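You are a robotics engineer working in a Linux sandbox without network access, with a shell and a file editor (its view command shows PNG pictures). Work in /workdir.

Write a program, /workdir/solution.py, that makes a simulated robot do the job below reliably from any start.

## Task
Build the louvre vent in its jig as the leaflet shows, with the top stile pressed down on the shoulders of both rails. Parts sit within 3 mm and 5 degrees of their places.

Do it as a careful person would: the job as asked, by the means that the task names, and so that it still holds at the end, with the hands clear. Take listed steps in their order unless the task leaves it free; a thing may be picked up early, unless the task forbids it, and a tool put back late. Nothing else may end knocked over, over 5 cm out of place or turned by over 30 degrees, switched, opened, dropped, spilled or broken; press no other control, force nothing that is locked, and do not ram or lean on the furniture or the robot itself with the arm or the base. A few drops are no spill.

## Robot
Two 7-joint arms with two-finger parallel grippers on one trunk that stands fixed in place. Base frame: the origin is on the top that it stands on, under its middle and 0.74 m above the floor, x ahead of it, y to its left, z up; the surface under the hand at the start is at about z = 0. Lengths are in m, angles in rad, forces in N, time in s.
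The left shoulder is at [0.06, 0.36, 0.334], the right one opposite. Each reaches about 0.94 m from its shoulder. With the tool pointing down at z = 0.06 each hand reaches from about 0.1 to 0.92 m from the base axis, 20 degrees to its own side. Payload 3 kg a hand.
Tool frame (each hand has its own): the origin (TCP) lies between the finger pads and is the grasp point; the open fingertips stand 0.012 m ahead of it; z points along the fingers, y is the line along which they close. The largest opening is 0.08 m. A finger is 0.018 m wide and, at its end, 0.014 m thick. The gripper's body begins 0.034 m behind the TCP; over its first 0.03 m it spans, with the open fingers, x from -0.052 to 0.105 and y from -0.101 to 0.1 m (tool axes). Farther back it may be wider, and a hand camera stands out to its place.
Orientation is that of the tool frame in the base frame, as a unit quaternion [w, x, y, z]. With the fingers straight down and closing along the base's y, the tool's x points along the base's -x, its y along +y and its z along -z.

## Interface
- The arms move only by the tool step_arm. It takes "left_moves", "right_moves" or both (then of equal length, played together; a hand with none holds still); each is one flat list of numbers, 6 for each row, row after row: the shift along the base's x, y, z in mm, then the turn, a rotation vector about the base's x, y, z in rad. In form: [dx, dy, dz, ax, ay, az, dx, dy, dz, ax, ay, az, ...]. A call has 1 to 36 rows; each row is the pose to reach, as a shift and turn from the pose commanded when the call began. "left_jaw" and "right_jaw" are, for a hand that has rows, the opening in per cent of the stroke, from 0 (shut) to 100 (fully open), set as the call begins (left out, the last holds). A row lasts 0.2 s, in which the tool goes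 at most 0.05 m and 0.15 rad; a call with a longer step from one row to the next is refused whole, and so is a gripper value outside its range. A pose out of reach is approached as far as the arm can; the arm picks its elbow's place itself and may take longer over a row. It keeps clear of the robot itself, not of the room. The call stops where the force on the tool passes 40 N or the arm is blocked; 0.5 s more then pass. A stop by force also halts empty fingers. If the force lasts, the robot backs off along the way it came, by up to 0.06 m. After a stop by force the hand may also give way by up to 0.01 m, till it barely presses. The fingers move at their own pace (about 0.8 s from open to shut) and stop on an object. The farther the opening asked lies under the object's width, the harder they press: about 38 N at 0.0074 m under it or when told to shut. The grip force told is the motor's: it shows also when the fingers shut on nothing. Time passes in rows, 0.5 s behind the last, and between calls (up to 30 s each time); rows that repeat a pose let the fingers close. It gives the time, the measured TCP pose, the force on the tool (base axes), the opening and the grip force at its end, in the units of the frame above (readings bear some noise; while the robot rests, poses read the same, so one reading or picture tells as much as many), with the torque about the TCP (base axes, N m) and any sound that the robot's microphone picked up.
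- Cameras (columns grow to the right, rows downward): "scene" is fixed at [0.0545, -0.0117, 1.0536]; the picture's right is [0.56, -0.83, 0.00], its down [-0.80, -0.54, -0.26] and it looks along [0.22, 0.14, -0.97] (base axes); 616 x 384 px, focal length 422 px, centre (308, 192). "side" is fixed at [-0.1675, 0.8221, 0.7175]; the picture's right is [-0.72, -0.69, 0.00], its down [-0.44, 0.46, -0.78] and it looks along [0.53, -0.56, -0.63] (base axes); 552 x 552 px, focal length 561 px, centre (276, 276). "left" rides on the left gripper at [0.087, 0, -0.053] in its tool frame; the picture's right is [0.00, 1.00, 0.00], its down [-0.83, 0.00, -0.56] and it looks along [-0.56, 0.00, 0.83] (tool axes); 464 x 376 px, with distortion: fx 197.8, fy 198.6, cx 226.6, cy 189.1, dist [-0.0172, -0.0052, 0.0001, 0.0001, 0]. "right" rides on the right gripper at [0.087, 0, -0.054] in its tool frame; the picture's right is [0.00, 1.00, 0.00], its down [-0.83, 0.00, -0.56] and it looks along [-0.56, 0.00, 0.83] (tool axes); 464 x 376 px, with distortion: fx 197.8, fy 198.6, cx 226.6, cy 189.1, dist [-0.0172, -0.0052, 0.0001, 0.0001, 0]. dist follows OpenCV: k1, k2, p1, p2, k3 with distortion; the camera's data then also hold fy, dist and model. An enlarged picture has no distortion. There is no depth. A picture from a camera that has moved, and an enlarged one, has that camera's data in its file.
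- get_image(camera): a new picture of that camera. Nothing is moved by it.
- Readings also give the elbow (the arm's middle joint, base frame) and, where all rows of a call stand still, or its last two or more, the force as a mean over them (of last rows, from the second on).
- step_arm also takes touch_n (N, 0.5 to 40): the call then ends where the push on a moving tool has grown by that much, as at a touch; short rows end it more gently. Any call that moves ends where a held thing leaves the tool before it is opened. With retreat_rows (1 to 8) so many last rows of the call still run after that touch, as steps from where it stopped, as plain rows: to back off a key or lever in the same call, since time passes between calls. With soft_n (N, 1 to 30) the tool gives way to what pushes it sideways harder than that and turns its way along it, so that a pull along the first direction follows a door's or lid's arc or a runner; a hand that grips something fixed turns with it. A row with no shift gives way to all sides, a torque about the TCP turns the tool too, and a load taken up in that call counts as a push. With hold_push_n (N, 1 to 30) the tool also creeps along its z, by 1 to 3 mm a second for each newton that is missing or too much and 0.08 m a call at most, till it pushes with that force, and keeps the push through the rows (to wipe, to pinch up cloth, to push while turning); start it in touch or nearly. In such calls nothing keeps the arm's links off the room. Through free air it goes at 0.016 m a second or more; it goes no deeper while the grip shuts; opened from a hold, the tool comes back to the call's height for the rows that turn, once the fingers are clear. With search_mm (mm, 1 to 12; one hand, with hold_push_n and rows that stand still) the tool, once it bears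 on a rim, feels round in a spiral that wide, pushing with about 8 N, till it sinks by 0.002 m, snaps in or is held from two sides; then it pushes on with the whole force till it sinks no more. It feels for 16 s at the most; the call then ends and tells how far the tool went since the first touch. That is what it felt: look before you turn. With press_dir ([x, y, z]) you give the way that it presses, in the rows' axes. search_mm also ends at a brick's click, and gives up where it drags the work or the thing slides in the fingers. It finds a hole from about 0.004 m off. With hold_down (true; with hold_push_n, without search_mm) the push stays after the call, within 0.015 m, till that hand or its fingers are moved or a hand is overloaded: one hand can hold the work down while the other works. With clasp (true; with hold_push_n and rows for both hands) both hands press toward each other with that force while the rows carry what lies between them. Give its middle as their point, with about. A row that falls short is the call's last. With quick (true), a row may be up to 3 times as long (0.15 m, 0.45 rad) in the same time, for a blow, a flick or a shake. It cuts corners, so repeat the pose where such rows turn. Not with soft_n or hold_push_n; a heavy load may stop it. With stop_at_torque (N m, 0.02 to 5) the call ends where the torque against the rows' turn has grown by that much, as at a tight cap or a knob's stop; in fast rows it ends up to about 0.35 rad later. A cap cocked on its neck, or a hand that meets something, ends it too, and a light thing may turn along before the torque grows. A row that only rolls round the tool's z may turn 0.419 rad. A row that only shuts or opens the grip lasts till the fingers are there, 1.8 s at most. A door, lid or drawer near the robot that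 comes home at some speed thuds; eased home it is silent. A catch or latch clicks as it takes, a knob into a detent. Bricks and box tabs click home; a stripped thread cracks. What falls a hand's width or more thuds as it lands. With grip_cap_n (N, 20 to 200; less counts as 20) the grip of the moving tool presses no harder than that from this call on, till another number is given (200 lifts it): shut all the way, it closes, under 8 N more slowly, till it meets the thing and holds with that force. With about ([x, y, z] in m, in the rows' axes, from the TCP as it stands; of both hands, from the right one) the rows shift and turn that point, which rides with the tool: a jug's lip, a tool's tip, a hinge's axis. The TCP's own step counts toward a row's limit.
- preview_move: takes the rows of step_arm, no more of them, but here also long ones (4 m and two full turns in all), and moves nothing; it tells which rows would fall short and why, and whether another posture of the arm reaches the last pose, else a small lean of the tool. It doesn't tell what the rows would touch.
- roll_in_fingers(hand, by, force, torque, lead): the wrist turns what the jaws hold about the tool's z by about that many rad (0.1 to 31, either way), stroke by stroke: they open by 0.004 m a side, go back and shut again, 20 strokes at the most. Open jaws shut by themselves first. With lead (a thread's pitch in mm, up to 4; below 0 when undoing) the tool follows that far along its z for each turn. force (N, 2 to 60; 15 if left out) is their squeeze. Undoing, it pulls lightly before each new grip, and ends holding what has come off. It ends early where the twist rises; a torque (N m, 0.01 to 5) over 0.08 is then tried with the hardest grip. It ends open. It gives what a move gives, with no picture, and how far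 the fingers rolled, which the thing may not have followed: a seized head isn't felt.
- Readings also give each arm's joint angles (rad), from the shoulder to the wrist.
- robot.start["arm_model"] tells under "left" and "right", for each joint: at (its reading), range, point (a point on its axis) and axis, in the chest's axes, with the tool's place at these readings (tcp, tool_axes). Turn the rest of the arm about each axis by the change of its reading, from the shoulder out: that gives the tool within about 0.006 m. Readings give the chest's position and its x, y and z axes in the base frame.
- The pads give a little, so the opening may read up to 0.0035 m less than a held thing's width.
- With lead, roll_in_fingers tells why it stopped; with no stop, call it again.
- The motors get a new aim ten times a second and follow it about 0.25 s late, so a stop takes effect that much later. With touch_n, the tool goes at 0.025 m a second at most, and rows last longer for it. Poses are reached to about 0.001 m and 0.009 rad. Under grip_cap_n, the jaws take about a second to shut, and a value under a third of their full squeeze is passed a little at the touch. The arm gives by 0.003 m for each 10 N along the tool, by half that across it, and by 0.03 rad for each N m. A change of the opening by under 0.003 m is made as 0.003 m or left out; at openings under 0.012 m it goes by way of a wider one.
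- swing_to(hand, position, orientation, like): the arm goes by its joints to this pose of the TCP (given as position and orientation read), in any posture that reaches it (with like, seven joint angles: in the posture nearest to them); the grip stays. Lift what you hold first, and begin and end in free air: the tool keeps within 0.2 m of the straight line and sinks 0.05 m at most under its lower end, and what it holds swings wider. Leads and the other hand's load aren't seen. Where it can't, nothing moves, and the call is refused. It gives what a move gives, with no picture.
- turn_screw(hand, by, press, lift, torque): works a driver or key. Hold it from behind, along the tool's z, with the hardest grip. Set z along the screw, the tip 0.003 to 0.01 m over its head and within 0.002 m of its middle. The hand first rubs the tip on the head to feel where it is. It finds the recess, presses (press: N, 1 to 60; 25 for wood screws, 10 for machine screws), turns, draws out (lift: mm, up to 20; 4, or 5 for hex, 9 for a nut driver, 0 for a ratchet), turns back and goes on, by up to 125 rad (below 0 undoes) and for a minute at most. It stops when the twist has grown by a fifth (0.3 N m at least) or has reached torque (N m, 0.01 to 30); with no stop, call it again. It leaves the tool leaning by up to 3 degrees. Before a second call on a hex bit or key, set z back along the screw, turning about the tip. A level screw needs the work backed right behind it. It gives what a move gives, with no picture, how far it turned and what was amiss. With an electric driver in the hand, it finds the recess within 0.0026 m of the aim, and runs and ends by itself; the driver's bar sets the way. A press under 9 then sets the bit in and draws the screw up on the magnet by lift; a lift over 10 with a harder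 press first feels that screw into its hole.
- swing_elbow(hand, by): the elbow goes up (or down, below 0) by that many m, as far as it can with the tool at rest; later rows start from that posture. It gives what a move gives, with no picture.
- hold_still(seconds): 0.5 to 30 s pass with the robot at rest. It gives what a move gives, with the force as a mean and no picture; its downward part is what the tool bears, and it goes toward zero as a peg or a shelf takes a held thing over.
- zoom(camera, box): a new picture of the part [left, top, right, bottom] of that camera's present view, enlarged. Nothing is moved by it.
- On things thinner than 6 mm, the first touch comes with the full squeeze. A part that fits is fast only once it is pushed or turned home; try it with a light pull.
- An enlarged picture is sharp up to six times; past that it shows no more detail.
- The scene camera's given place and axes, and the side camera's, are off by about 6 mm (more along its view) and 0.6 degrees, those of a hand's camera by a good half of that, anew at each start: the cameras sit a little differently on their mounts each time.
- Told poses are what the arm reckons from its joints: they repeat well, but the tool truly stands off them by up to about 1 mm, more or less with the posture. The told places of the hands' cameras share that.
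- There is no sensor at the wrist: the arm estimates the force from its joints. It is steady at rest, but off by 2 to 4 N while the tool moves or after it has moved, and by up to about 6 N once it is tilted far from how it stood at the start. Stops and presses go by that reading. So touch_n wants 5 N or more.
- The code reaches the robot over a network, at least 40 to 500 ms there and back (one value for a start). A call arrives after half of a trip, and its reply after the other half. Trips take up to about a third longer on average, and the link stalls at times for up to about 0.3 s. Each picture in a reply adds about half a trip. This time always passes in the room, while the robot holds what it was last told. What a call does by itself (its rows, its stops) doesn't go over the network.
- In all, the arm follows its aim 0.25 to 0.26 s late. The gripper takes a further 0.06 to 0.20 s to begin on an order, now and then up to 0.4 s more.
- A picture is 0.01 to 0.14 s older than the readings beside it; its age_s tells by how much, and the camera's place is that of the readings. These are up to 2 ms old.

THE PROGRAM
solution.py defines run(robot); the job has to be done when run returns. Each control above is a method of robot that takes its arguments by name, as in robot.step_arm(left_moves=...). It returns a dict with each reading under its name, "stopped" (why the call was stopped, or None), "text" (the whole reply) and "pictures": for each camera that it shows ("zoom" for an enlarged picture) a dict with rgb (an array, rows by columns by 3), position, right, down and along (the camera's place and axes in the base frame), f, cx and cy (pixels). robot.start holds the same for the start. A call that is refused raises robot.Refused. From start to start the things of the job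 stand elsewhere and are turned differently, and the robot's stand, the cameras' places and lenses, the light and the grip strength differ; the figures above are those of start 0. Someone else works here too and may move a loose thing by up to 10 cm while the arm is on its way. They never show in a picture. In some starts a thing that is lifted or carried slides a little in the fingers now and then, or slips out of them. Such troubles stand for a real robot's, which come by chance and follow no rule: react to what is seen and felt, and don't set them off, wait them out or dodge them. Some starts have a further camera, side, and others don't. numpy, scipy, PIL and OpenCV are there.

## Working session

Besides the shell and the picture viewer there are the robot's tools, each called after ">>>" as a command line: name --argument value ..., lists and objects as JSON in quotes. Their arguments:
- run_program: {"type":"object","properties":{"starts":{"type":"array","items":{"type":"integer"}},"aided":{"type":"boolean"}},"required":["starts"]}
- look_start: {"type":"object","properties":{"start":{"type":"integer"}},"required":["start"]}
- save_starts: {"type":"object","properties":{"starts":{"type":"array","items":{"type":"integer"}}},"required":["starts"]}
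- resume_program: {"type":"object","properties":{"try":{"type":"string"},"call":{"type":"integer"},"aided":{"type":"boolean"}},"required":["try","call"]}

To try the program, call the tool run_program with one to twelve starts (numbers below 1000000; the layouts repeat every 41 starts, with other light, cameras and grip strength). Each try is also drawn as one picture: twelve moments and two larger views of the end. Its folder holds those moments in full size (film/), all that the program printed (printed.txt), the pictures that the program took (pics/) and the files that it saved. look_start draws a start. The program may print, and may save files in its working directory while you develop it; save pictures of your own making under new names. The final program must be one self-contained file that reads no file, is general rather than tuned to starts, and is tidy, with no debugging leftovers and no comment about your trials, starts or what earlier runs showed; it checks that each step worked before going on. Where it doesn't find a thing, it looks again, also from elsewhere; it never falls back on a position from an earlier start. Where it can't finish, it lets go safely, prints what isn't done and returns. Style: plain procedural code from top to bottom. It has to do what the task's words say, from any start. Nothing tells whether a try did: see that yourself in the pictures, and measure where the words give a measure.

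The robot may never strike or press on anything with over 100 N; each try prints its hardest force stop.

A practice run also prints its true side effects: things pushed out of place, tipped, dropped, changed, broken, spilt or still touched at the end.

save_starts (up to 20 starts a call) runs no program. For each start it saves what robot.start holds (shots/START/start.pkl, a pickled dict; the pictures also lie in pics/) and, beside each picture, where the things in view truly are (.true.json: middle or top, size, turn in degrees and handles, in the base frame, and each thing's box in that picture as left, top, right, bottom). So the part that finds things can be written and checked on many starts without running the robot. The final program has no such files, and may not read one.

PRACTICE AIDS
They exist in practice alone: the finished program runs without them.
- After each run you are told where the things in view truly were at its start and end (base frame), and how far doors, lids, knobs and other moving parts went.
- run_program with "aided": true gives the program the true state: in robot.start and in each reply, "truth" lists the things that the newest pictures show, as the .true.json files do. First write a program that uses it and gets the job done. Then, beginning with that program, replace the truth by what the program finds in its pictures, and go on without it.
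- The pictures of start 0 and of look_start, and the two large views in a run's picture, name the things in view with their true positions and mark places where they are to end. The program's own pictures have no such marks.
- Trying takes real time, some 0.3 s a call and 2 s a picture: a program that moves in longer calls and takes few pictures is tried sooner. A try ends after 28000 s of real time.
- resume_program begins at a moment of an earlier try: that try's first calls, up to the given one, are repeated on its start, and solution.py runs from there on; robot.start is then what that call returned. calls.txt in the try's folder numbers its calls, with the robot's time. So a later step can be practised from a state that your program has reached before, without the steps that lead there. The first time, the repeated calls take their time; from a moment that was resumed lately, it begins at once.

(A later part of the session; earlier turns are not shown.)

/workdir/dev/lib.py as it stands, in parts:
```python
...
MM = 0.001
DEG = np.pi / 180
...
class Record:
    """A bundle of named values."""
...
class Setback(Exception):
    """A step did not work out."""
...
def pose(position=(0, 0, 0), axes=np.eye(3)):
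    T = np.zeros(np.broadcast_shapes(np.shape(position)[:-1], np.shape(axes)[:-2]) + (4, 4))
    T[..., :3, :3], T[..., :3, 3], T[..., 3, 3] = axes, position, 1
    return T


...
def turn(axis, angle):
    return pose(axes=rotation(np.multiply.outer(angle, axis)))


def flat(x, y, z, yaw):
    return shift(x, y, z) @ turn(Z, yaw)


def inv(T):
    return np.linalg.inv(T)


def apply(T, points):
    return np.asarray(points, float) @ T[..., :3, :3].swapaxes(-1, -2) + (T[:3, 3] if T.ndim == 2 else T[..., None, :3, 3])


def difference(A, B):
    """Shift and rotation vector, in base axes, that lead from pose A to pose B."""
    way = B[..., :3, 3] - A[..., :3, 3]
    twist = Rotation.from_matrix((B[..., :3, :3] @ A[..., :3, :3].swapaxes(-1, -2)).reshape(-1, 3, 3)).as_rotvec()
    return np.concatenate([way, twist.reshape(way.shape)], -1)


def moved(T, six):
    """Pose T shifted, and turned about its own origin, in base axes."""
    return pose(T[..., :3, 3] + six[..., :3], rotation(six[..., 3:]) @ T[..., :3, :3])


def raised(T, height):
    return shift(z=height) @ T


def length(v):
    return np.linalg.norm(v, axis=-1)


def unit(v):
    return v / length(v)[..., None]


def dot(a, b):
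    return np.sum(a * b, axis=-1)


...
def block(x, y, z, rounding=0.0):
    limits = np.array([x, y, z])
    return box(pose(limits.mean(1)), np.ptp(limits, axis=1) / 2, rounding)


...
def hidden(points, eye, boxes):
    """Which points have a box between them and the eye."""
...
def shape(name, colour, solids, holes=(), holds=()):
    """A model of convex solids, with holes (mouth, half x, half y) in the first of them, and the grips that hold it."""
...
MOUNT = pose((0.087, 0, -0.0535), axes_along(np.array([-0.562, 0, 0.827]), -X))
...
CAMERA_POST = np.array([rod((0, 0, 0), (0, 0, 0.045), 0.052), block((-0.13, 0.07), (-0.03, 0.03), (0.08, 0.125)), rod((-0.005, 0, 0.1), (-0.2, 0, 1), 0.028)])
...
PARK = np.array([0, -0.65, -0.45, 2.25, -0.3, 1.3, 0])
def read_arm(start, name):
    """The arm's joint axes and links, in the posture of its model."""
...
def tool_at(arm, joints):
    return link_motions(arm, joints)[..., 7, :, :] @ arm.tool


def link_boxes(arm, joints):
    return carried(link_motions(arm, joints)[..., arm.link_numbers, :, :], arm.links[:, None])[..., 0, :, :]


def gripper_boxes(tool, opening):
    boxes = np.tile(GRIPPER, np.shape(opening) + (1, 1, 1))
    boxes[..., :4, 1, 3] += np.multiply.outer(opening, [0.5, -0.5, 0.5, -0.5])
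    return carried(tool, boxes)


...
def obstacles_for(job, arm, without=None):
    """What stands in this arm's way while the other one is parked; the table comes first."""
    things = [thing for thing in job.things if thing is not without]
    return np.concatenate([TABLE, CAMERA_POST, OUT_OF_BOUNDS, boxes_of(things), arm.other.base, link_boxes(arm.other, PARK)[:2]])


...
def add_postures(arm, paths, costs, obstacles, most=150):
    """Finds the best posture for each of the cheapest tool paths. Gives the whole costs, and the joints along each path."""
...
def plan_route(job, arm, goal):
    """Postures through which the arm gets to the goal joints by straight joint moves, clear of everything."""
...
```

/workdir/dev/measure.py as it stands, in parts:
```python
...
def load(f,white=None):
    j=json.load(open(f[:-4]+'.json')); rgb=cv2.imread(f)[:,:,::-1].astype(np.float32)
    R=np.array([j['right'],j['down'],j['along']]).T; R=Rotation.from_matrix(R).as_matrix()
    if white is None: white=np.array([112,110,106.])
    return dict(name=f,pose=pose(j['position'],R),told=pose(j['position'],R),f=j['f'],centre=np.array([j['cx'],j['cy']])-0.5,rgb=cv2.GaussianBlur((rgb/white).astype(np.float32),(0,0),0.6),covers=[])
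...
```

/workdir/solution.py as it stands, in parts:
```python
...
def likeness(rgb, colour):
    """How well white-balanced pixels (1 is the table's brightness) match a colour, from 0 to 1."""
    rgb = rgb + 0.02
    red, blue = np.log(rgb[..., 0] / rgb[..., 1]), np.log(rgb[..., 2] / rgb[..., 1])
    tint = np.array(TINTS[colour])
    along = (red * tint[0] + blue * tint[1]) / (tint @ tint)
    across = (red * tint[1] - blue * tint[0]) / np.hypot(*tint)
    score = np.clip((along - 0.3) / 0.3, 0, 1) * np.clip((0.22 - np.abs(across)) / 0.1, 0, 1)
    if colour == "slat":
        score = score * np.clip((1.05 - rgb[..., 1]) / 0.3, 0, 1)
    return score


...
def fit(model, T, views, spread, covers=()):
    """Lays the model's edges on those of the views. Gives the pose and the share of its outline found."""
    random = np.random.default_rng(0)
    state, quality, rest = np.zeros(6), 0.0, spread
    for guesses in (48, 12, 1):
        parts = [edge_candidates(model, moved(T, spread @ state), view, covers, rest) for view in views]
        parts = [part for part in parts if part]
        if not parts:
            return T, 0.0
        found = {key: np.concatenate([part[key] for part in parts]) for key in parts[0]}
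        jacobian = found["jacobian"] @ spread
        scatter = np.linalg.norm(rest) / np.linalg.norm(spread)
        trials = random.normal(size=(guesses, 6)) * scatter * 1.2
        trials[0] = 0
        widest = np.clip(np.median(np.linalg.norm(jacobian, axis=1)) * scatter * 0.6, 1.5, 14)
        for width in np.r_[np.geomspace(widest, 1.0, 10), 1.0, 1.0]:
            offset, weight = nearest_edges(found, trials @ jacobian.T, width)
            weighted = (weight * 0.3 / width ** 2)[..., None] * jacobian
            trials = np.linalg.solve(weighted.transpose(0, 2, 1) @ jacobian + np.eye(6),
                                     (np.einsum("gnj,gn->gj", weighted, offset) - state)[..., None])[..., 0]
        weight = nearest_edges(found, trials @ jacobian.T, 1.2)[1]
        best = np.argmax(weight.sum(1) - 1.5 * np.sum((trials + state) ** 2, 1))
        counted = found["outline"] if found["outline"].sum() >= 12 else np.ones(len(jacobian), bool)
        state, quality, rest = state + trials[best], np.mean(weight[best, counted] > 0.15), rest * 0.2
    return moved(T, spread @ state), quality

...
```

```bash
cd /workdir/src; cat > e_fit.py <<'E'


# ---------------------------------------------------------------- measuring things in pictures

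TINTS = dict(wood=(0.28, -0.45), slat=(0.31, -0.39), green=(-0.11, -0.27))


def project(view, points):
    """The pixels at which a view shows the points, and their distance along it."""
    local = (points - view.pose[:3, 3]) @ view.pose[:3, :3]
    return view.centre + view.f * local[..., :2] / np.maximum(local[..., 2:], 0.01), local[..., 2]


def rays(view, pixels):
    return np.c_[(pixels - view.centre) / view.f, np.ones(len(pixels))] @ view.pose[:3, :3].T


def in_frame(view, pixels, border=0):
    return np.all((pixels >= border) & (pixels <= np.array(view.rgb.shape[1::-1]) - 1 - border), axis=-1)


def sample(image, pixels):
    pixels = np.clip(pixels, -9, 9999).astype(np.float32)
    return cv2.remap(image, pixels[..., 0], pixels[..., 1], cv2.INTER_LINEAR)


def likeness(rgb, colour):
    """How well white-balanced pixels (1 is the table's brightness) match a colour, from 0 to 1."""
    if colour == "paper":
        return np.clip((rgb[..., 1] - 0.6) / 0.3, 0, 1)
    rgb, tint = rgb + 0.02, np.array(TINTS[colour], np.float32)
    red, blue = np.log(rgb[..., 0] / rgb[..., 1]), np.log(rgb[..., 2] / rgb[..., 1])
    depth = (red * tint[0] + blue * tint[1]) / (tint @ tint)
    stray = (red * tint[1] - blue * tint[0]) / length(tint)
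    score = np.clip((depth - 0.3) / 0.3, 0, 1) * np.clip((0.22 - np.abs(stray)) / 0.1, 0, 1)
    return score * np.clip((1.05 - rgb[..., 1]) / 0.3, 0, 1) if colour == "slat" else score


def visible_samples(model, T, view, covers):
    """Points on the model's edges that the view shows, their edges' numbers, and how these edges' faces are turned to it."""
    edges, eye = model.edges, view.pose[:3, 3]
    local_eye = apply(inv(T), eye)
    counts = np.round(length(edges[:, 1] - edges[:, 0]) / max(6 * length(local_eye) / view.f, MM)).astype(int)
    index = np.repeat(np.arange(len(edges)), counts)
    share = np.concatenate([np.arange(1, n + 1) / (n + 1) for n in counts])
    points = edges[index, 0] + share[:, None] * (edges[index, 1] - edges[index, 0])
    toward = unit(local_eye - points)
    facing = dot(edges[index, 2:], toward[:, None])
    keep = np.where(model.hollow[index], (facing[:, 0] > 0.12) & (toward[:, 2] * np.sign(points[:, 2]) > 0.3), facing.max(1) > 0.12)
    pixels, depth = project(view, apply(T, points))
    keep &= in_frame(view, pixels, 5) & (depth > 0.02)
    for k in range(1 + model.owner.max()):
        keep[keep] &= ~(hidden(points[keep], local_eye, model.boxes[k, None]) & (model.owner[index[keep]] != k))
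    keep[keep] &= ~hidden(apply(T, points[keep]), eye, np.concatenate([covers, view.covers]))
    return points[keep], index[keep], facing[keep]


def edge_candidates(model, T, view, covers, spread):
    """Searches across each visible edge of the model for the edges in the picture that it may be."""
    points, index, facing = visible_samples(model, T, view, covers)
    if len(points) < 4:
        return None
    chosen = np.unique(np.linspace(0, len(points) - 1, 400).astype(int))
    points, index, facing = points[chosen], index[chosen], facing[chosen]
    edges, rows = model.edges[index], np.arange(len(points))
    pixels, depth = project(view, apply(T, points))
    tangent = unit(project(view, apply(T, points + 0.01 * (edges[:, 1] - edges[:, 0])))[0] - pixels)
    front, back = edges[rows, 2 + facing.argmax(1)], edges[rows, 3 - facing.argmax(1)]
    inward = project(view, apply(T, points + MM * unit(front * dot(front, back)[:, None] - back)))[0] - pixels
    normal = tangent[:, ::-1] * [1, -1]
    normal *= np.where(dot(inward, normal) > 0, -1, 1)[:, None]
    outline = (facing.min(1) < 0) & ~model.hollow[index]

    gradient = np.c_[normal, -dot(normal, pixels - view.centre) / view.f] * (view.f / depth)[:, None] @ view.pose[:3, :3].T
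    jacobian = np.c_[gradient, np.cross(points @ T[:3, :3].T, gradient)]
    reach = int(np.clip(3 * length(jacobian @ spread).max() + 3, 4, 90))

    steps = np.arange(-reach - 4, reach + 5)
    line = pixels[:, None] + steps[None, :, None] * normal[:, None]
    profile = np.mean([sample(view.rgb, line + k * tangent[:, None]) for k in (-2, -1, 0, 1, 2)], 0)
    contrast = length(profile[:, 2:] - profile[:, :-2]) / (profile[:, 1:-1].mean(2) + 0.15)
    before, middle, after = contrast[:, 2:-4], contrast[:, 3:-3], contrast[:, 4:-2]
    match = likeness(profile, model.colour)
    inside, outside = np.maximum(match[:, 2:-6], match[:, 1:-7]), match[:, 7:-1]
    weight = middle ** 2 / (middle ** 2 + 0.08 ** 2) * inside * np.where(outline[:, None], 1 - 0.55 * outside, 0.6)
    weight *= (middle > before) & (middle >= after) & in_frame(view, line[:, 4:-4], 3)
    offset = steps[4:-4] + 0.5 * (before - after) / np.minimum(before - 2 * middle + after, -1e-6)
    best = np.argsort(-weight, axis=1)[:, :6]
    return outline, jacobian, np.take_along_axis(offset, best, 1), np.take_along_axis(weight, best, 1)


def nearest_edges(offsets, weights, expected, width):
    """For each guess and sample: the offset of the likeliest edge, and its weight."""
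    weights = weights * np.exp(-0.5 * ((offsets - expected[..., None]) / width) ** 2)
    return offsets[np.arange(len(offsets)), weights.argmax(-1)], weights.max(-1)


def doubt(shift_mm, turn_deg, axes=np.eye(3), lever=(0, 0, 0)):
    """Likely errors of a pose along 'axes', as columns. It turns about the point that lies 'lever' from its origin."""
    spread = np.zeros((6, 6))
    spread[:3, :3], spread[3:, 3:] = axes * np.multiply(shift_mm, MM), axes * np.multiply(turn_deg, DEG)
    spread[:3, 3:] = np.cross(lever, spread[3:, 3:].T).T
    return spread


def fit(model, T, views, spread, covers):
    """Lays the model's edges on those in the views. Gives the pose, and the shares of its outline and of all its edges that were found."""
    random = np.random.default_rng(0)
    state, rest = np.zeros(6), 1.0
    for guesses in (48, 12, 1):
        found = [edge_candidates(model, moved(T, spread @ state), view, covers, spread * rest) for view in views]
        if not any(found):
            return Record(pose=T, outline=0.0, edges=0.0, count=0)
        outline, effect, offsets, weights = map(np.concatenate, zip(*filter(None, found)))
        jacobian = effect @ spread
        trials = random.normal(size=(guesses, 6)) * rest * 1.2
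        trials[0] = 0
        for width in np.r_[np.geomspace(np.clip(np.median(length(jacobian)) * rest * 0.6, 1.5, 14), 1, 10), 1, 1]:
            offset, weight = nearest_edges(offsets, weights, trials @ jacobian.T, width)
            weighted = (weight * 0.3 / width ** 2)[..., None] * jacobian
            trials = np.linalg.solve(weighted.swapaxes(1, 2) @ jacobian + np.eye(6), (np.einsum("gnj,gn->gj", weighted, offset) - state)[..., None])[..., 0]
        weight = nearest_edges(offsets, weights, trials @ jacobian.T, 1.2)[1]
        best = np.argmax(weight.sum(1) - 1.5 * dot(trials + state, trials + state))
        state, weight, rest = state + trials[best], weight[best], rest * 0.2
    return Record(pose=moved(T, spread @ state), outline=np.sum(weight[outline] > 0.15) / (outline.sum() + 3), edges=weight.mean(),
                  count=outline.sum(), information=(0.3 * weight[:, None] * effect).T @ effect)
E
cat > g_act.py <<'E'


# ---------------------------------------------------------------- moving and looking

def note(job, reply):
    """Takes in the readings, and raises where a held part has gone."""
    job.clock, job.stopped = reply["clock"], reply.get("stopped")
    for arm in job.arms:
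        w, x, y, z = reply[arm.name + "_orientation"]
        arm.told = pose(reply[arm.name + "_position"], Rotation.from_quat([x, y, z, w]).as_matrix())
        arm.joints, arm.force = np.array(reply[arm.name + "_joint angles"]), np.array(reply[arm.name + "_force"])
        arm.opening = reply[arm.name + "_finger_gap"]
        if arm.load:
            arm.load.pose = arm.told @ inv(arm.grip)
    for arm in job.arms:
        if arm.load and (arm.opening < arm.width / 2 or "left the tool" in (job.stopped or "") and arm.name + " hand" in job.stopped):
            part, arm.load, arm.aim = arm.load, None, arm.told
            part.unsure = True
            raise Setback(f"the {part.model.name} slipped out of the {arm.name} hand")


def go(job, arm, goal, step=0.015, rest=0, opening=None, **options):
    """Moves the tool straight to the goal, or through a list of poses. Tells whether it got there without a stop."""
    start, rows = arm.aim, [arm.aim]
    for end in np.reshape(goal, (-1, 4, 4)):
        way = difference(rows[-1], end)
        count = int(np.ceil(max(length(way[:3]) / step, length(way[3:]) / (6 * min(step, 0.02)), 0.5)))
        rows += list(moved(rows[-1], np.outer(np.arange(1, count + 1) / count, way)))
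    rows = rows[1:] + rows[-1:] * rest
    rows = np.array(rows)[np.unique(np.linspace(0, len(rows) - 1, 36).round().astype(int))]
    options[arm.name + "_moves"] = (difference(start, rows) * [1000, 1000, 1000, 1, 1, 1]).ravel().tolist()
    if opening is not None:
        options[arm.name + "_jaw"] = float(np.clip(opening / 0.08 * 100, 0, 100))
    note(job, job.robot.step_arm(**options))
    way, got = difference(start, rows[-1]), difference(start, arm.told)
    arm.aim = moved(start, way * dot(got[:3], way[:3]) / max(dot(way[:3], way[:3]), 1e-9)) if job.stopped else rows[-1]
    if length(difference(arm.aim, arm.told)[:3]) > 0.002:
        arm.aim = arm.told
    return not job.stopped and length(difference(rows[-1], arm.told)[:3]) < 0.005


def set_jaws(job, arm, opening):
    go(job, arm, arm.aim, rest=2, opening=opening)


def swing(job, arm, joints):
    """One straight joint move, in halves where the tool would stray too far from a straight line."""
    tools = tool_at(arm, np.linspace(arm.joints, joints, 21))
    places = tools[:, :3, 3]
    if length(places - np.linspace(places[0], places[-1], 21)).max() > 0.15 or places[:, 2].min() < places[[0, -1], 2].min() - 0.035:
        swing(job, arm, (arm.joints + joints) / 2)
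        swing(job, arm, joints)
        return
    x, y, z, w = Rotation.from_matrix(tools[-1, :3, :3]).as_quat().tolist()
    note(job, job.robot.swing_to(hand=arm.name, position=places[-1].tolist(), orientation=[w, x, y, z], like=joints.tolist()))
    arm.aim = arm.told if job.stopped else tools[-1]
    if job.stopped or length(arm.told[:3, 3] - places[-1]) > 0.005:
        raise Setback(f"the {arm.name} arm was stopped on its way: {job.stopped}")


def travel(job, arm, joints):
    if np.abs(arm.joints - joints).max() > 0.01:
        for waypoint in plan_route(job, arm, joints):
            swing(job, arm, waypoint)


def park(job, arm):
    if np.abs(arm.joints - PARK).max() > 0.15:
        travel(job, arm, PARK)


def look(job, arm, points=None):
    """A view from the hand's camera: all of it, or enlarged round the points."""
    lens = arm.lens
    size, corner = np.array(lens["rgb"].shape[1::-1], float), np.zeros(2)
    extent = size
    if points is not None:
        pixels = np.clip(project(Record(pose=arm.told @ MOUNT, f=lens["f"], centre=np.array([lens["cx"], lens["cy"]])), points)[0], 0, size)
        extent = size * np.clip(1.15 * (np.ptp(pixels, axis=0) / size).max() + 0.04, 0.2, 1)
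        corner = np.clip((pixels.min(0) + pixels.max(0) - extent) / 2, 0, size - extent)
    picture = job.robot.zoom(camera=arm.name, box=np.r_[np.ceil(corner), np.floor(corner + extent)].tolist())["pictures"]["zoom"]
    told = pose(picture["position"], Rotation.from_matrix(np.array([picture["right"], picture["down"], picture["along"]]).T).as_matrix())
    covers = [gripper_boxes(arm.told, arm.opening)[:5], link_boxes(arm, arm.joints)[:4], arm.base, CAMERA_POST,
              gripper_boxes(arm.other.told, arm.other.opening), link_boxes(arm.other, arm.other.joints), arm.other.base]
    view = Record(arm=arm, told=told, pose=told @ arm.correction, f=picture["f"], centre=np.array([picture["cx"], picture["cy"]]) - 0.5,
                  rgb=cv2.GaussianBlur(picture["rgb"].astype(np.float32), (0, 0), 0.6), covers=np.concatenate(covers))
    if arm.white is None:
        arm.white = table_colour(view)
    view.rgb /= arm.white
    return view


def table_colour(view):
    """The colour of the bare, grey table in a view of it."""
    spots = np.stack(np.meshgrid(np.linspace(0.12, 0.55, 60), np.linspace(-0.4, 0.5, 120), 0), -1).reshape(-1, 3)
    pixels = project(view, spots)[0]
    colours = sample(view.rgb, pixels[None, in_frame(view, pixels) & ~hidden(spots, view.pose[:3, 3], view.covers)])[0] + 1
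    warmth = colours[:, 0] / colours[:, 2]
    return np.median(colours[warmth < np.quantile(warmth, 0.6)], axis=0)


def looking_down(x, y, z, yaw, tilt):
    """The tool pose whose camera stands at x, y, z and looks 'tilt' off straight down, toward 'yaw'."""
    return flat(x, y, z, yaw - np.pi / 2) @ turn(X, np.pi + tilt) @ turn(Z, np.pi) @ inv(MOUNT)
E
cat > ../dev/x5.py <<'E'

import pickle
def run(robot):
    np.seterr(all='ignore')
    arms=[read_arm(robot.start,h) for h in ('left','right')]; arms[0].other,arms[1].other=arms[1],arms[0]
    job=Record(robot=robot,arms=arms,things=[Record(model=Record(boxes=block((0.2,1),(-0.6,0.9),(0,0.28))[None]),pose=np.eye(4))])
    note(job,robot.start)
    for arm in arms:
        arm.aim,arm.lens=arm.told,robot.start['pictures'][arm.name]
        go(job,arm,raised(arm.aim,0.4-arm.aim[2,3]),step=0.04)
    views=[]
    for arm,side in zip(arms,(1,-1)):
        park(job,arm.other)
        for x,y,z,tilt in ((0.36,0.14,0.5,22),(0.24,0.06,0.52,0),(0.32,0.45,0.52,8)):
            T=looking_down(x,0.05+side*y,z,0,tilt*DEG)
            c,q=add_postures(arm,np.array([[T,T]]),np.zeros(1),obstacles_for(job,arm))
            print(arm.name,c,np.round(T[:3,3],2),np.round(q[0,0],2),job.clock)
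            travel(job,arm,q[0,0]); v=look(job,arm); views.append(dict(v.__dict__,arm=arm.name,white=arm.white))
    pickle.dump(views,open('views.pkl','wb'))
E
cat a_geom.py b_kit.py c_arm.py d_plan.py e_fit.py g_act.py > ../dev/lib.py; cd ../dev; python3 -c "
from lib import *
np.set_printoptions(precision=3,suppress=True)
T=looking_down(0.3,0,0.5,0,0.3); print(T); print(T@MOUNT)"; cat lib.py x5.py > ../solution.py
```

```text
[[-0.956 -0.    -0.293  0.368]
 [-0.     1.    -0.     0.   ]
 [ 0.293 -0.    -0.956  0.423]
 [ 0.     0.     0.     1.   ]]
[[-0.     0.955  0.296  0.3  ]
 [ 1.     0.     0.     0.   ]
 [-0.     0.296 -0.955  0.5  ]
 [ 0.     0.     0.     1.   ]]
```

```bash
cd /workdir && ls -la . src dev runs | head -120 && cat src/a_geom.py src/b_kit.py
```

```text
.:
total 84
drwxr-xr-x  9 agent agent  4096 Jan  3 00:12 .
drwxr-xr-x 22 root  root   4096 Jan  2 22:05 ..
drwxr-xr-x  2 agent agent  4096 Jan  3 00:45 dev
drwxr-xr-x  2 agent agent  4096 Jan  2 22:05 pics
drwxr-xr-x 11 agent agent  4096 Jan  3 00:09 runs
drwxr-xr-x 42 agent agent  4096 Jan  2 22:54 shots
-rw-r--r--  1 agent agent 47952 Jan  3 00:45 solution.py
drwxr-xr-x  2 agent agent  4096 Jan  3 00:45 src
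drwxr-xr-x  3 agent agent  4096 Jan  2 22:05 start0
drwxr-xr-x  2 agent agent  4096 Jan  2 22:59 view

dev:
total 152
drwxr-xr-x 2 agent agent  4096 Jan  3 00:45 .
drwxr-xr-x 9 agent agent  4096 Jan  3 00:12 ..
-rw-r--r-- 1 agent agent  1711 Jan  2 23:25 col.py
-rw-r--r-- 1 agent agent   448 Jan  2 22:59 grid.py
-rw-r--r-- 1 agent agent 46933 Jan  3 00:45 lib.py
-rw-r--r-- 1 agent agent  3090 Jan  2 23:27 measure.py
-rw-r--r-- 1 agent agent  3673 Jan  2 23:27 measure2.py
-rw-r--r-- 1 agent agent   468 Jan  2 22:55 mont.py
-rw-r--r-- 1 agent agent  3929 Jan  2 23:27 p1_geom.py
-rw-r--r-- 1 agent agent  3878 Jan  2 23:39 p2_arm.py
-rw-r--r-- 1 agent agent  8027 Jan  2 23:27 p3_fit.py
-rw-r--r-- 1 agent agent   874 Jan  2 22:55 summ.py
-rw-r--r-- 1 agent agent  1494 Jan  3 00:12 t_body.py
-rw-r--r-- 1 agent agent  1315 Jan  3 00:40 t_dbg.py
-rw-r--r-- 1 agent agent   661 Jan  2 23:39 t_ik.py
-rw-r--r-- 1 agent agent  1931 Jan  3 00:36 t_plan.py
-rw-r--r-- 1 agent agent  1028 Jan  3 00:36 t_post.py
-rw-r--r-- 1 agent agent   791 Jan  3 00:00 truth.py
-rw-r--r-- 1 agent agent  1291 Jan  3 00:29 world.py
-rw-r--r-- 1 agent agent  2120 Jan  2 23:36 x1.py
-rw-r--r-- 1 agent agent  2819 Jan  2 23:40 x2.py
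-rw-r--r-- 1 agent agent  1395 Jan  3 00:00 x3.py
-rw-r--r-- 1 agent agent  1653 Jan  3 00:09 x4.py
-rw-r--r-- 1 agent agent  1019 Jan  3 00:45 x5.py
-rw-r--r-- 1 agent agent  2648 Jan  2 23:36 x_common.py
-rw-r--r-- 1 agent agent  1653 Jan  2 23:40 x_models.py

runs:
total 44
drwxr-xr-x 11 agent agent 4096 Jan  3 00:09 .
drwxr-xr-x  9 agent agent 4096 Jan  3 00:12 ..
drwxr-xr-x  4 agent agent 4096 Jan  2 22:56 003_start0
drwxr-xr-x  4 agent agent 4096 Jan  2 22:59 004_start0
drwxr-xr-x  4 agent agent 4096 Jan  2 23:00 005_start0
drwxr-xr-x  4 agent agent 4096 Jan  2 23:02 006_start0
drwxr-xr-x  4 agent agent 4096 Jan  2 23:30 007_start16
drwxr-xr-x  4 agent agent 4096 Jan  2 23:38 008_start0
drwxr-xr-x  4 agent agent 4096 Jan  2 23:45 009_start0
drwxr-xr-x  4 agent agent 4096 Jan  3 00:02 010_start0
drwxr-xr-x  4 agent agent 4096 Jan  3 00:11 011_start0

src:
total 64
drwxr-xr-x 2 agent agent  4096 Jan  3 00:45 .
drwxr-xr-x 9 agent agent  4096 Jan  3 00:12 ..
-rw-r--r-- 1 agent agent  5122 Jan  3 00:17 a_geom.py
-rw-r--r-- 1 agent agent  5779 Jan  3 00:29 b_kit.py
-rw-r--r-- 1 agent agent  7477 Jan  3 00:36 c_arm.py
-rw-r--r-- 1 agent agent 15609 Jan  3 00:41 d_plan.py
-rw-r--r-- 1 agent agent  7295 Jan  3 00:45 e_fit.py
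-rw-r--r-- 1 agent agent  5651 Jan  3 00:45 g_act.py
"""Builds the louvre vent in its jig: bottom stile, six slats, two rails, top stile.

The hand cameras find each thing by its colour and measure it by laying a model on its edges.
Every grip and way is planned against boxes that stand for the things and the robot.
"""
import itertools

import cv2
import numpy as np
from scipy.optimize import least_squares
from scipy.sparse.csgraph import dijkstra
from scipy.spatial.transform import Rotation

MM = 0.001
DEG = np.pi / 180
X, Y, Z = np.eye(3)


class Record:
    """A bundle of named values."""

    def __init__(self, **fields):
        self.__dict__.update(fields)


class Setback(Exception):
    """A step did not work out."""


# ---------------------------------------------------------------- poses (4 x 4 matrices, singly or in arrays)

def pose(position=(0, 0, 0), axes=np.eye(3)):
    T = np.zeros(np.broadcast_shapes(np.shape(position)[:-1], np.shape(axes)[:-2]) + (4, 4))
    T[..., :3, :3], T[..., :3, 3], T[..., 3, 3] = axes, position, 1
    return T


def rotation(vector):
    return Rotation.from_rotvec(np.reshape(vector, (-1, 3))).as_matrix().reshape(np.shape(vector)[:-1] + (3, 3))


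def shift(x=0.0, y=0.0, z=0.0):
    return pose(np.stack(np.broadcast_arrays(x, y, z), -1))


def turn(axis, angle):
    return pose(axes=rotation(np.multiply.outer(angle, axis)))


def flat(x, y, z, yaw):
    return shift(x, y, z) @ turn(Z, yaw)


def inv(T):
    return np.linalg.inv(T)


def apply(T, points):
    return np.asarray(points, float) @ T[..., :3, :3].swapaxes(-1, -2) + (T[:3, 3] if T.ndim == 2 else T[..., None, :3, 3])


def difference(A, B):
    """Shift and rotation vector, in base axes, that lead from pose A to pose B."""
    way = B[..., :3, 3] - A[..., :3, 3]
    twist = Rotation.from_matrix((B[..., :3, :3] @ A[..., :3, :3].swapaxes(-1, -2)).reshape(-1, 3, 3)).as_rotvec()
    return np.concatenate([way, twist.reshape(way.shape)], -1)


def moved(T, six):
    """Pose T shifted, and turned about its own origin, in base axes."""
    return pose(T[..., :3, 3] + six[..., :3], rotation(six[..., 3:]) @ T[..., :3, :3])


def raised(T, height):
    return shift(z=height) @ T


def length(v):
    return np.linalg.norm(v, axis=-1)


def unit(v):
    return v / length(v)[..., None]


def dot(a, b):
    return np.sum(a * b, axis=-1)


def axes_along(z, near_y):
    """Axes with this z, and y as near as can be to the given direction."""
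    x = unit(np.cross(near_y, z))
    return np.stack([x, np.cross(unit(z), x), unit(z)], -1)


# ---------------------------------------------------------------- boxes: poses with half sizes and a rounding in the last row

FAR = 0.03


def box(T, half, rounding=0.0):
    return np.vstack([T[:3], np.r_[half, rounding]])


def block(x, y, z, rounding=0.0):
    limits = np.array([x, y, z])
    return box(pose(limits.mean(1)), np.ptp(limits, axis=1) / 2, rounding)


def rod(start, end, radius):
    way = np.subtract(end, start)
    return box(pose(start + way / 2, axes_along(way, np.array([0.36, 0.48, 0.8]))), (0, 0, length(way) / 2), radius)


def carried(T, boxes):
    """The boxes in the base frame when their own frame is at T."""
    result = T[..., None, :, :3] @ boxes[..., :3, :]
    result[..., :3, 3] += T[..., None, :3, 3]
    result[..., 3, :] = boxes[..., 3, :]
    return result


def clearance(bodies, obstacles):
    """The least distance between two sets of boxes, up to FAR; below 0 where they overlap."""
    A, B = np.broadcast_arrays(bodies[..., :, None, :, :], obstacles[..., None, :, :, :])
    offset = np.einsum("...i,...ij->...j", A[..., :3, 3] - B[..., :3, 3], B[..., :3, :3])
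    size = (length(bodies[..., 3, :3]) + bodies[..., 3, 3])[..., None] + B[..., 3, 3]
    near = length(np.maximum(np.abs(offset) - B[..., 3, :3], 0)) - size < FAR
    A, B, offset = A[near], B[near], offset[near]
    edges = A[:, :3, :3].swapaxes(1, 2) @ B[:, :3, :3]
    on_a = offset
    for _ in range(3):
        on_b = np.clip(on_a, -B[:, 3, :3], B[:, 3, :3])
        on_a = offset + np.einsum("ni,nij->nj", np.clip(dot(edges, (on_b - offset)[:, None]), -A[:, 3, :3], A[:, 3, :3]), edges)
    crossed = np.cross(edges[:, :, None], np.eye(3)).reshape(-1, 9, 3)
    axes = unit(np.concatenate([np.broadcast_to(np.eye(3), edges.shape), edges, crossed, (on_a - on_b)[:, None]], 1) + 1e-9)
    apart = np.abs(axes @ offset[..., None]) - np.abs(axes) @ B[:, 3, :3, None] - np.abs(axes @ edges.swapaxes(1, 2)) @ A[:, 3, :3, None]
    gaps = np.full(near.shape, FAR)
    gaps[near] = apart.max((1, 2)) - A[:, 3, 3] - B[:, 3, 3]
    return gaps.min((-1, -2), initial=FAR)


def hidden(points, eye, boxes):
    """Which points have a box between them and the eye."""
    result = np.zeros(len(points), bool)
    for cover in boxes:
        start, half = (points - cover[:3, 3]) @ cover[:3, :3], cover[3, :3] + cover[3, 3]
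        way = (eye - points) @ cover[:3, :3] + 1e-12
        one, other = (-half - start) / way, (half - start) / way
        near, far = np.minimum(one, other).max(1), np.maximum(one, other).min(1)
        result |= (near < far) & (far > 0.004) & (near < 1)
    return result


# ---------------------------------------------------------------- the kit, measured in mm

CORNERS = np.array([[1, 1], [-1, 1], [-1, -1], [1, -1]])
SIDES = np.array([[0, 1, 0], [-1, 0, 0], [0, -1, 0], [1, 0, 0]])


def ring(z, half_x, half_y):
    return np.c_[CORNERS * [half_x, half_y], np.full(4, z)] * MM


def solid_edges(sections):
    """Edges (start, end, normals of both faces) of a stack of rectangles (z, half x, half y)."""
    rings = [ring(*section) for section in sections]
    faces = [[-Z] * 4]
    for low, high in zip(rings, rings[1:]):
        faces.append([unit(np.cross(low[(k + 1) % 4] - low[k], high[k] - low[k])) for k in range(4)])
    faces.append([Z] * 4)
    edges = []
    for i, k in itertools.product(range(len(rings)), range(4)):
        edges.append([rings[i][k], rings[i][(k + 1) % 4], faces[i][k], faces[i + 1][k]])
        if i:
            edges.append([rings[i - 1][k], rings[i][k], faces[i][k - 1], faces[i][k]])
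    return np.array(edges)


def hole_edges(mouth, half_x, half_y):
    """Rim and throat of a chamfered hole that opens along the z of the pose 'mouth'."""
    rim, throat = ring(0, half_x + 2, half_y + 2), ring(-2, half_x, half_y)
    edges = []
    for k in range(4):
        slope = unit(Z - SIDES[k])
        edges.append([rim[k], rim[(k + 1) % 4], Z, slope])
        edges.append([throat[k], throat[(k + 1) % 4], slope, -SIDES[k]])
    edges = np.array(edges) @ mouth[:3, :3].T
    edges[:, :2] += mouth[:3, 3]
    return edges


def grips(closing, approach, width, face, depths, offsets, tilts):
    """Rows of (tool pose in the part's frame, width, cost) for fingers that reach 'depth' past a face of the part."""
    found = []
    for side, flip, depth, offset, tilt in itertools.product((1, -1), (1, -1), depths, offsets, tilts):
        tip = 12 * np.cos(tilt * DEG) + 9 * np.sin(abs(tilt) * DEG)
        position = np.cross(closing, approach) * offset - side * approach * (face - depth + tip)
        cost = abs(tilt) / 40 + abs(offset) / 80 + 0.4 * (max(depths) - depth) / max(depths)
        found.append((pose(position * MM, axes_along(side * approach, flip * closing)) @ turn(Y, tilt * DEG), width * MM, cost))
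    return found


def shape(name, colour, solids, holes=(), holds=()):
    """A model of convex solids, with holes (mouth, half x, half y) in the first of them, and the grips that hold it."""
    groups = [solid_edges(sections) for sections in solids] + [hole_edges(*hole) for hole in holes]
    counts = [len(group) for group in groups]
    boxes = []
    for sections in solids:
        z, half_x, half_y = np.array(sections).T * MM
        boxes.append(box(shift(z=(z[0] + z[-1]) / 2), (half_x.max(), half_y.max(), (z[-1] - z[0]) / 2)))
    model = Record(name=name, colour=colour, edges=np.concatenate(groups), boxes=np.array(boxes),
                   owner=np.repeat(list(range(len(solids))) + [0] * len(holes), counts),
                   hollow=np.repeat(np.arange(len(groups)) >= len(solids), counts))
    model.half = np.abs(model.edges[:, 0]).max(0)
    model.grips, model.widths, model.grip_costs = [np.array([hold[k] for hold in holds]) for k in range(3)]
    return model


def mirrored(sections):
    return [(-z, half_x, half_y) for z, half_x, half_y in sections[::-1]]


TILTS = (0, -15, 15, -30, 30, -45, 45)
SLOTS = [flat((k - 2.5) * 30 * MM, 0, 12 * MM, 45 * DEG) for k in range(6)]
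MORTISES = [shift(side * 112 * MM, 0, 12 * MM) for side in (-1, 1)]
RACK_SLOTS = [shift(x * MM, y * MM, 33 * MM) for x in (-42.3, 42.3) for y in (-52.3, 0, 52.3)]
STILE_HOLES = [(slot, 14.1, 3.1) for slot in SLOTS] + [(mortise, 10.1, 6.1) for mortise in MORTISES]
TENON = [(55, 10, 6), (75.8, 10, 6), (79, 7.7, 3.7)]
SLAT_END = [(76.5, 14, 3), (79, 12.3, 1.25)]

STILE = shape("stile", "wood", [[(-12, 130, 17), (12, 130, 17)]],
              STILE_HOLES + [(turn(Y, np.pi) @ mouth @ turn(Z, -2 * np.arctan2(mouth[1, 0], mouth[0, 0])), a, b) for mouth, a, b in STILE_HOLES],
              grips(Y, Z, 34, 12, (10, 18), (0, -30, 30, -70, 70, -110, 110), TILTS[:5])
              + grips(Z, Y, 24, 17, (22,), (0, -60, 60, -90, 90), TILTS[:5]))
RAIL = shape("rail", "wood", [[(-55, 18, 17), (55, 18, 17)], TENON, mirrored(TENON)], (),
             grips(Y, Z, 12, 79, (22,), (0,), TILTS) + grips(X, Z, 20, 79, (20,), (-5, 5), TILTS)
             + grips(X, Y, 36, 17, (18, 28), (0, -20, 20, -40, 40), TILTS)
             + grips(Y, X, 34, 18, (18, 28), (0, -20, 20, -40, 40), TILTS))
SLAT = shape("slat", "slat", [mirrored(SLAT_END) + SLAT_END], (),
             grips(Y, Z, 6, 79, (20,), (0, -4, 4), TILTS)
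             + grips(X, Z, 28, 79, (20,), (0,), TILTS[:3])
             + grips(X, Y, 28, 3, (5.2, 12), (0, -25, 25, -45, 45, -65, 65), TILTS[:3])
             + grips(Y, X, 6, 14, (22,), (0, -25, 25, -45, 45, -65, 65), TILTS))
JIG = shape("jig", "green", [[(0, 155, 35), (23.7, 155, 35)]], [(shift(z=23.7 * MM), 130.5, 17.5)])
RACK = shape("slat rack", "green", [[(0, 70.5, 70.5), (33, 70.5, 70.5)]])
STAND = shape("rail stand", "green", [[(0, 28, 65), (30, 28, 65)]], [(shift(0, y * MM, 30 * MM), 10.2, 6.3) for y in (-40, 40)])
LEAFLET = shape("leaflet", "paper", [[(-4, 163, 210), (0, 163, 210)]])
LEAFLET_LEAN = turn(Y, -54 * DEG) @ shift(163 * MM)
LEAFLET.boxes = np.array([block((-0.163, 0.163), (-0.218, 0.218), (-0.17, 0))])
JIG.boxes = np.array([JIG.boxes[0], block((-0.176, 0.176), (-0.011, 0.011), (0, 0.005))])
RACK.boxes = np.array([RACK.boxes[0], block((-0.011, 0.011), (-0.092, 0.092), (0, 0.005))])
STAND.boxes = np.array([STAND.boxes[0], block((-0.011, 0.011), (-0.086, 0.086), (0, 0.005))])

HALF_TURNS = np.array([np.eye(4), turn(Z, np.pi), turn(X, np.pi), turn(Y, np.pi)])
STILE.symmetries, RAIL.symmetries, SLAT.symmetries = HALF_TURNS[:2], HALF_TURNS, HALF_TURNS
```

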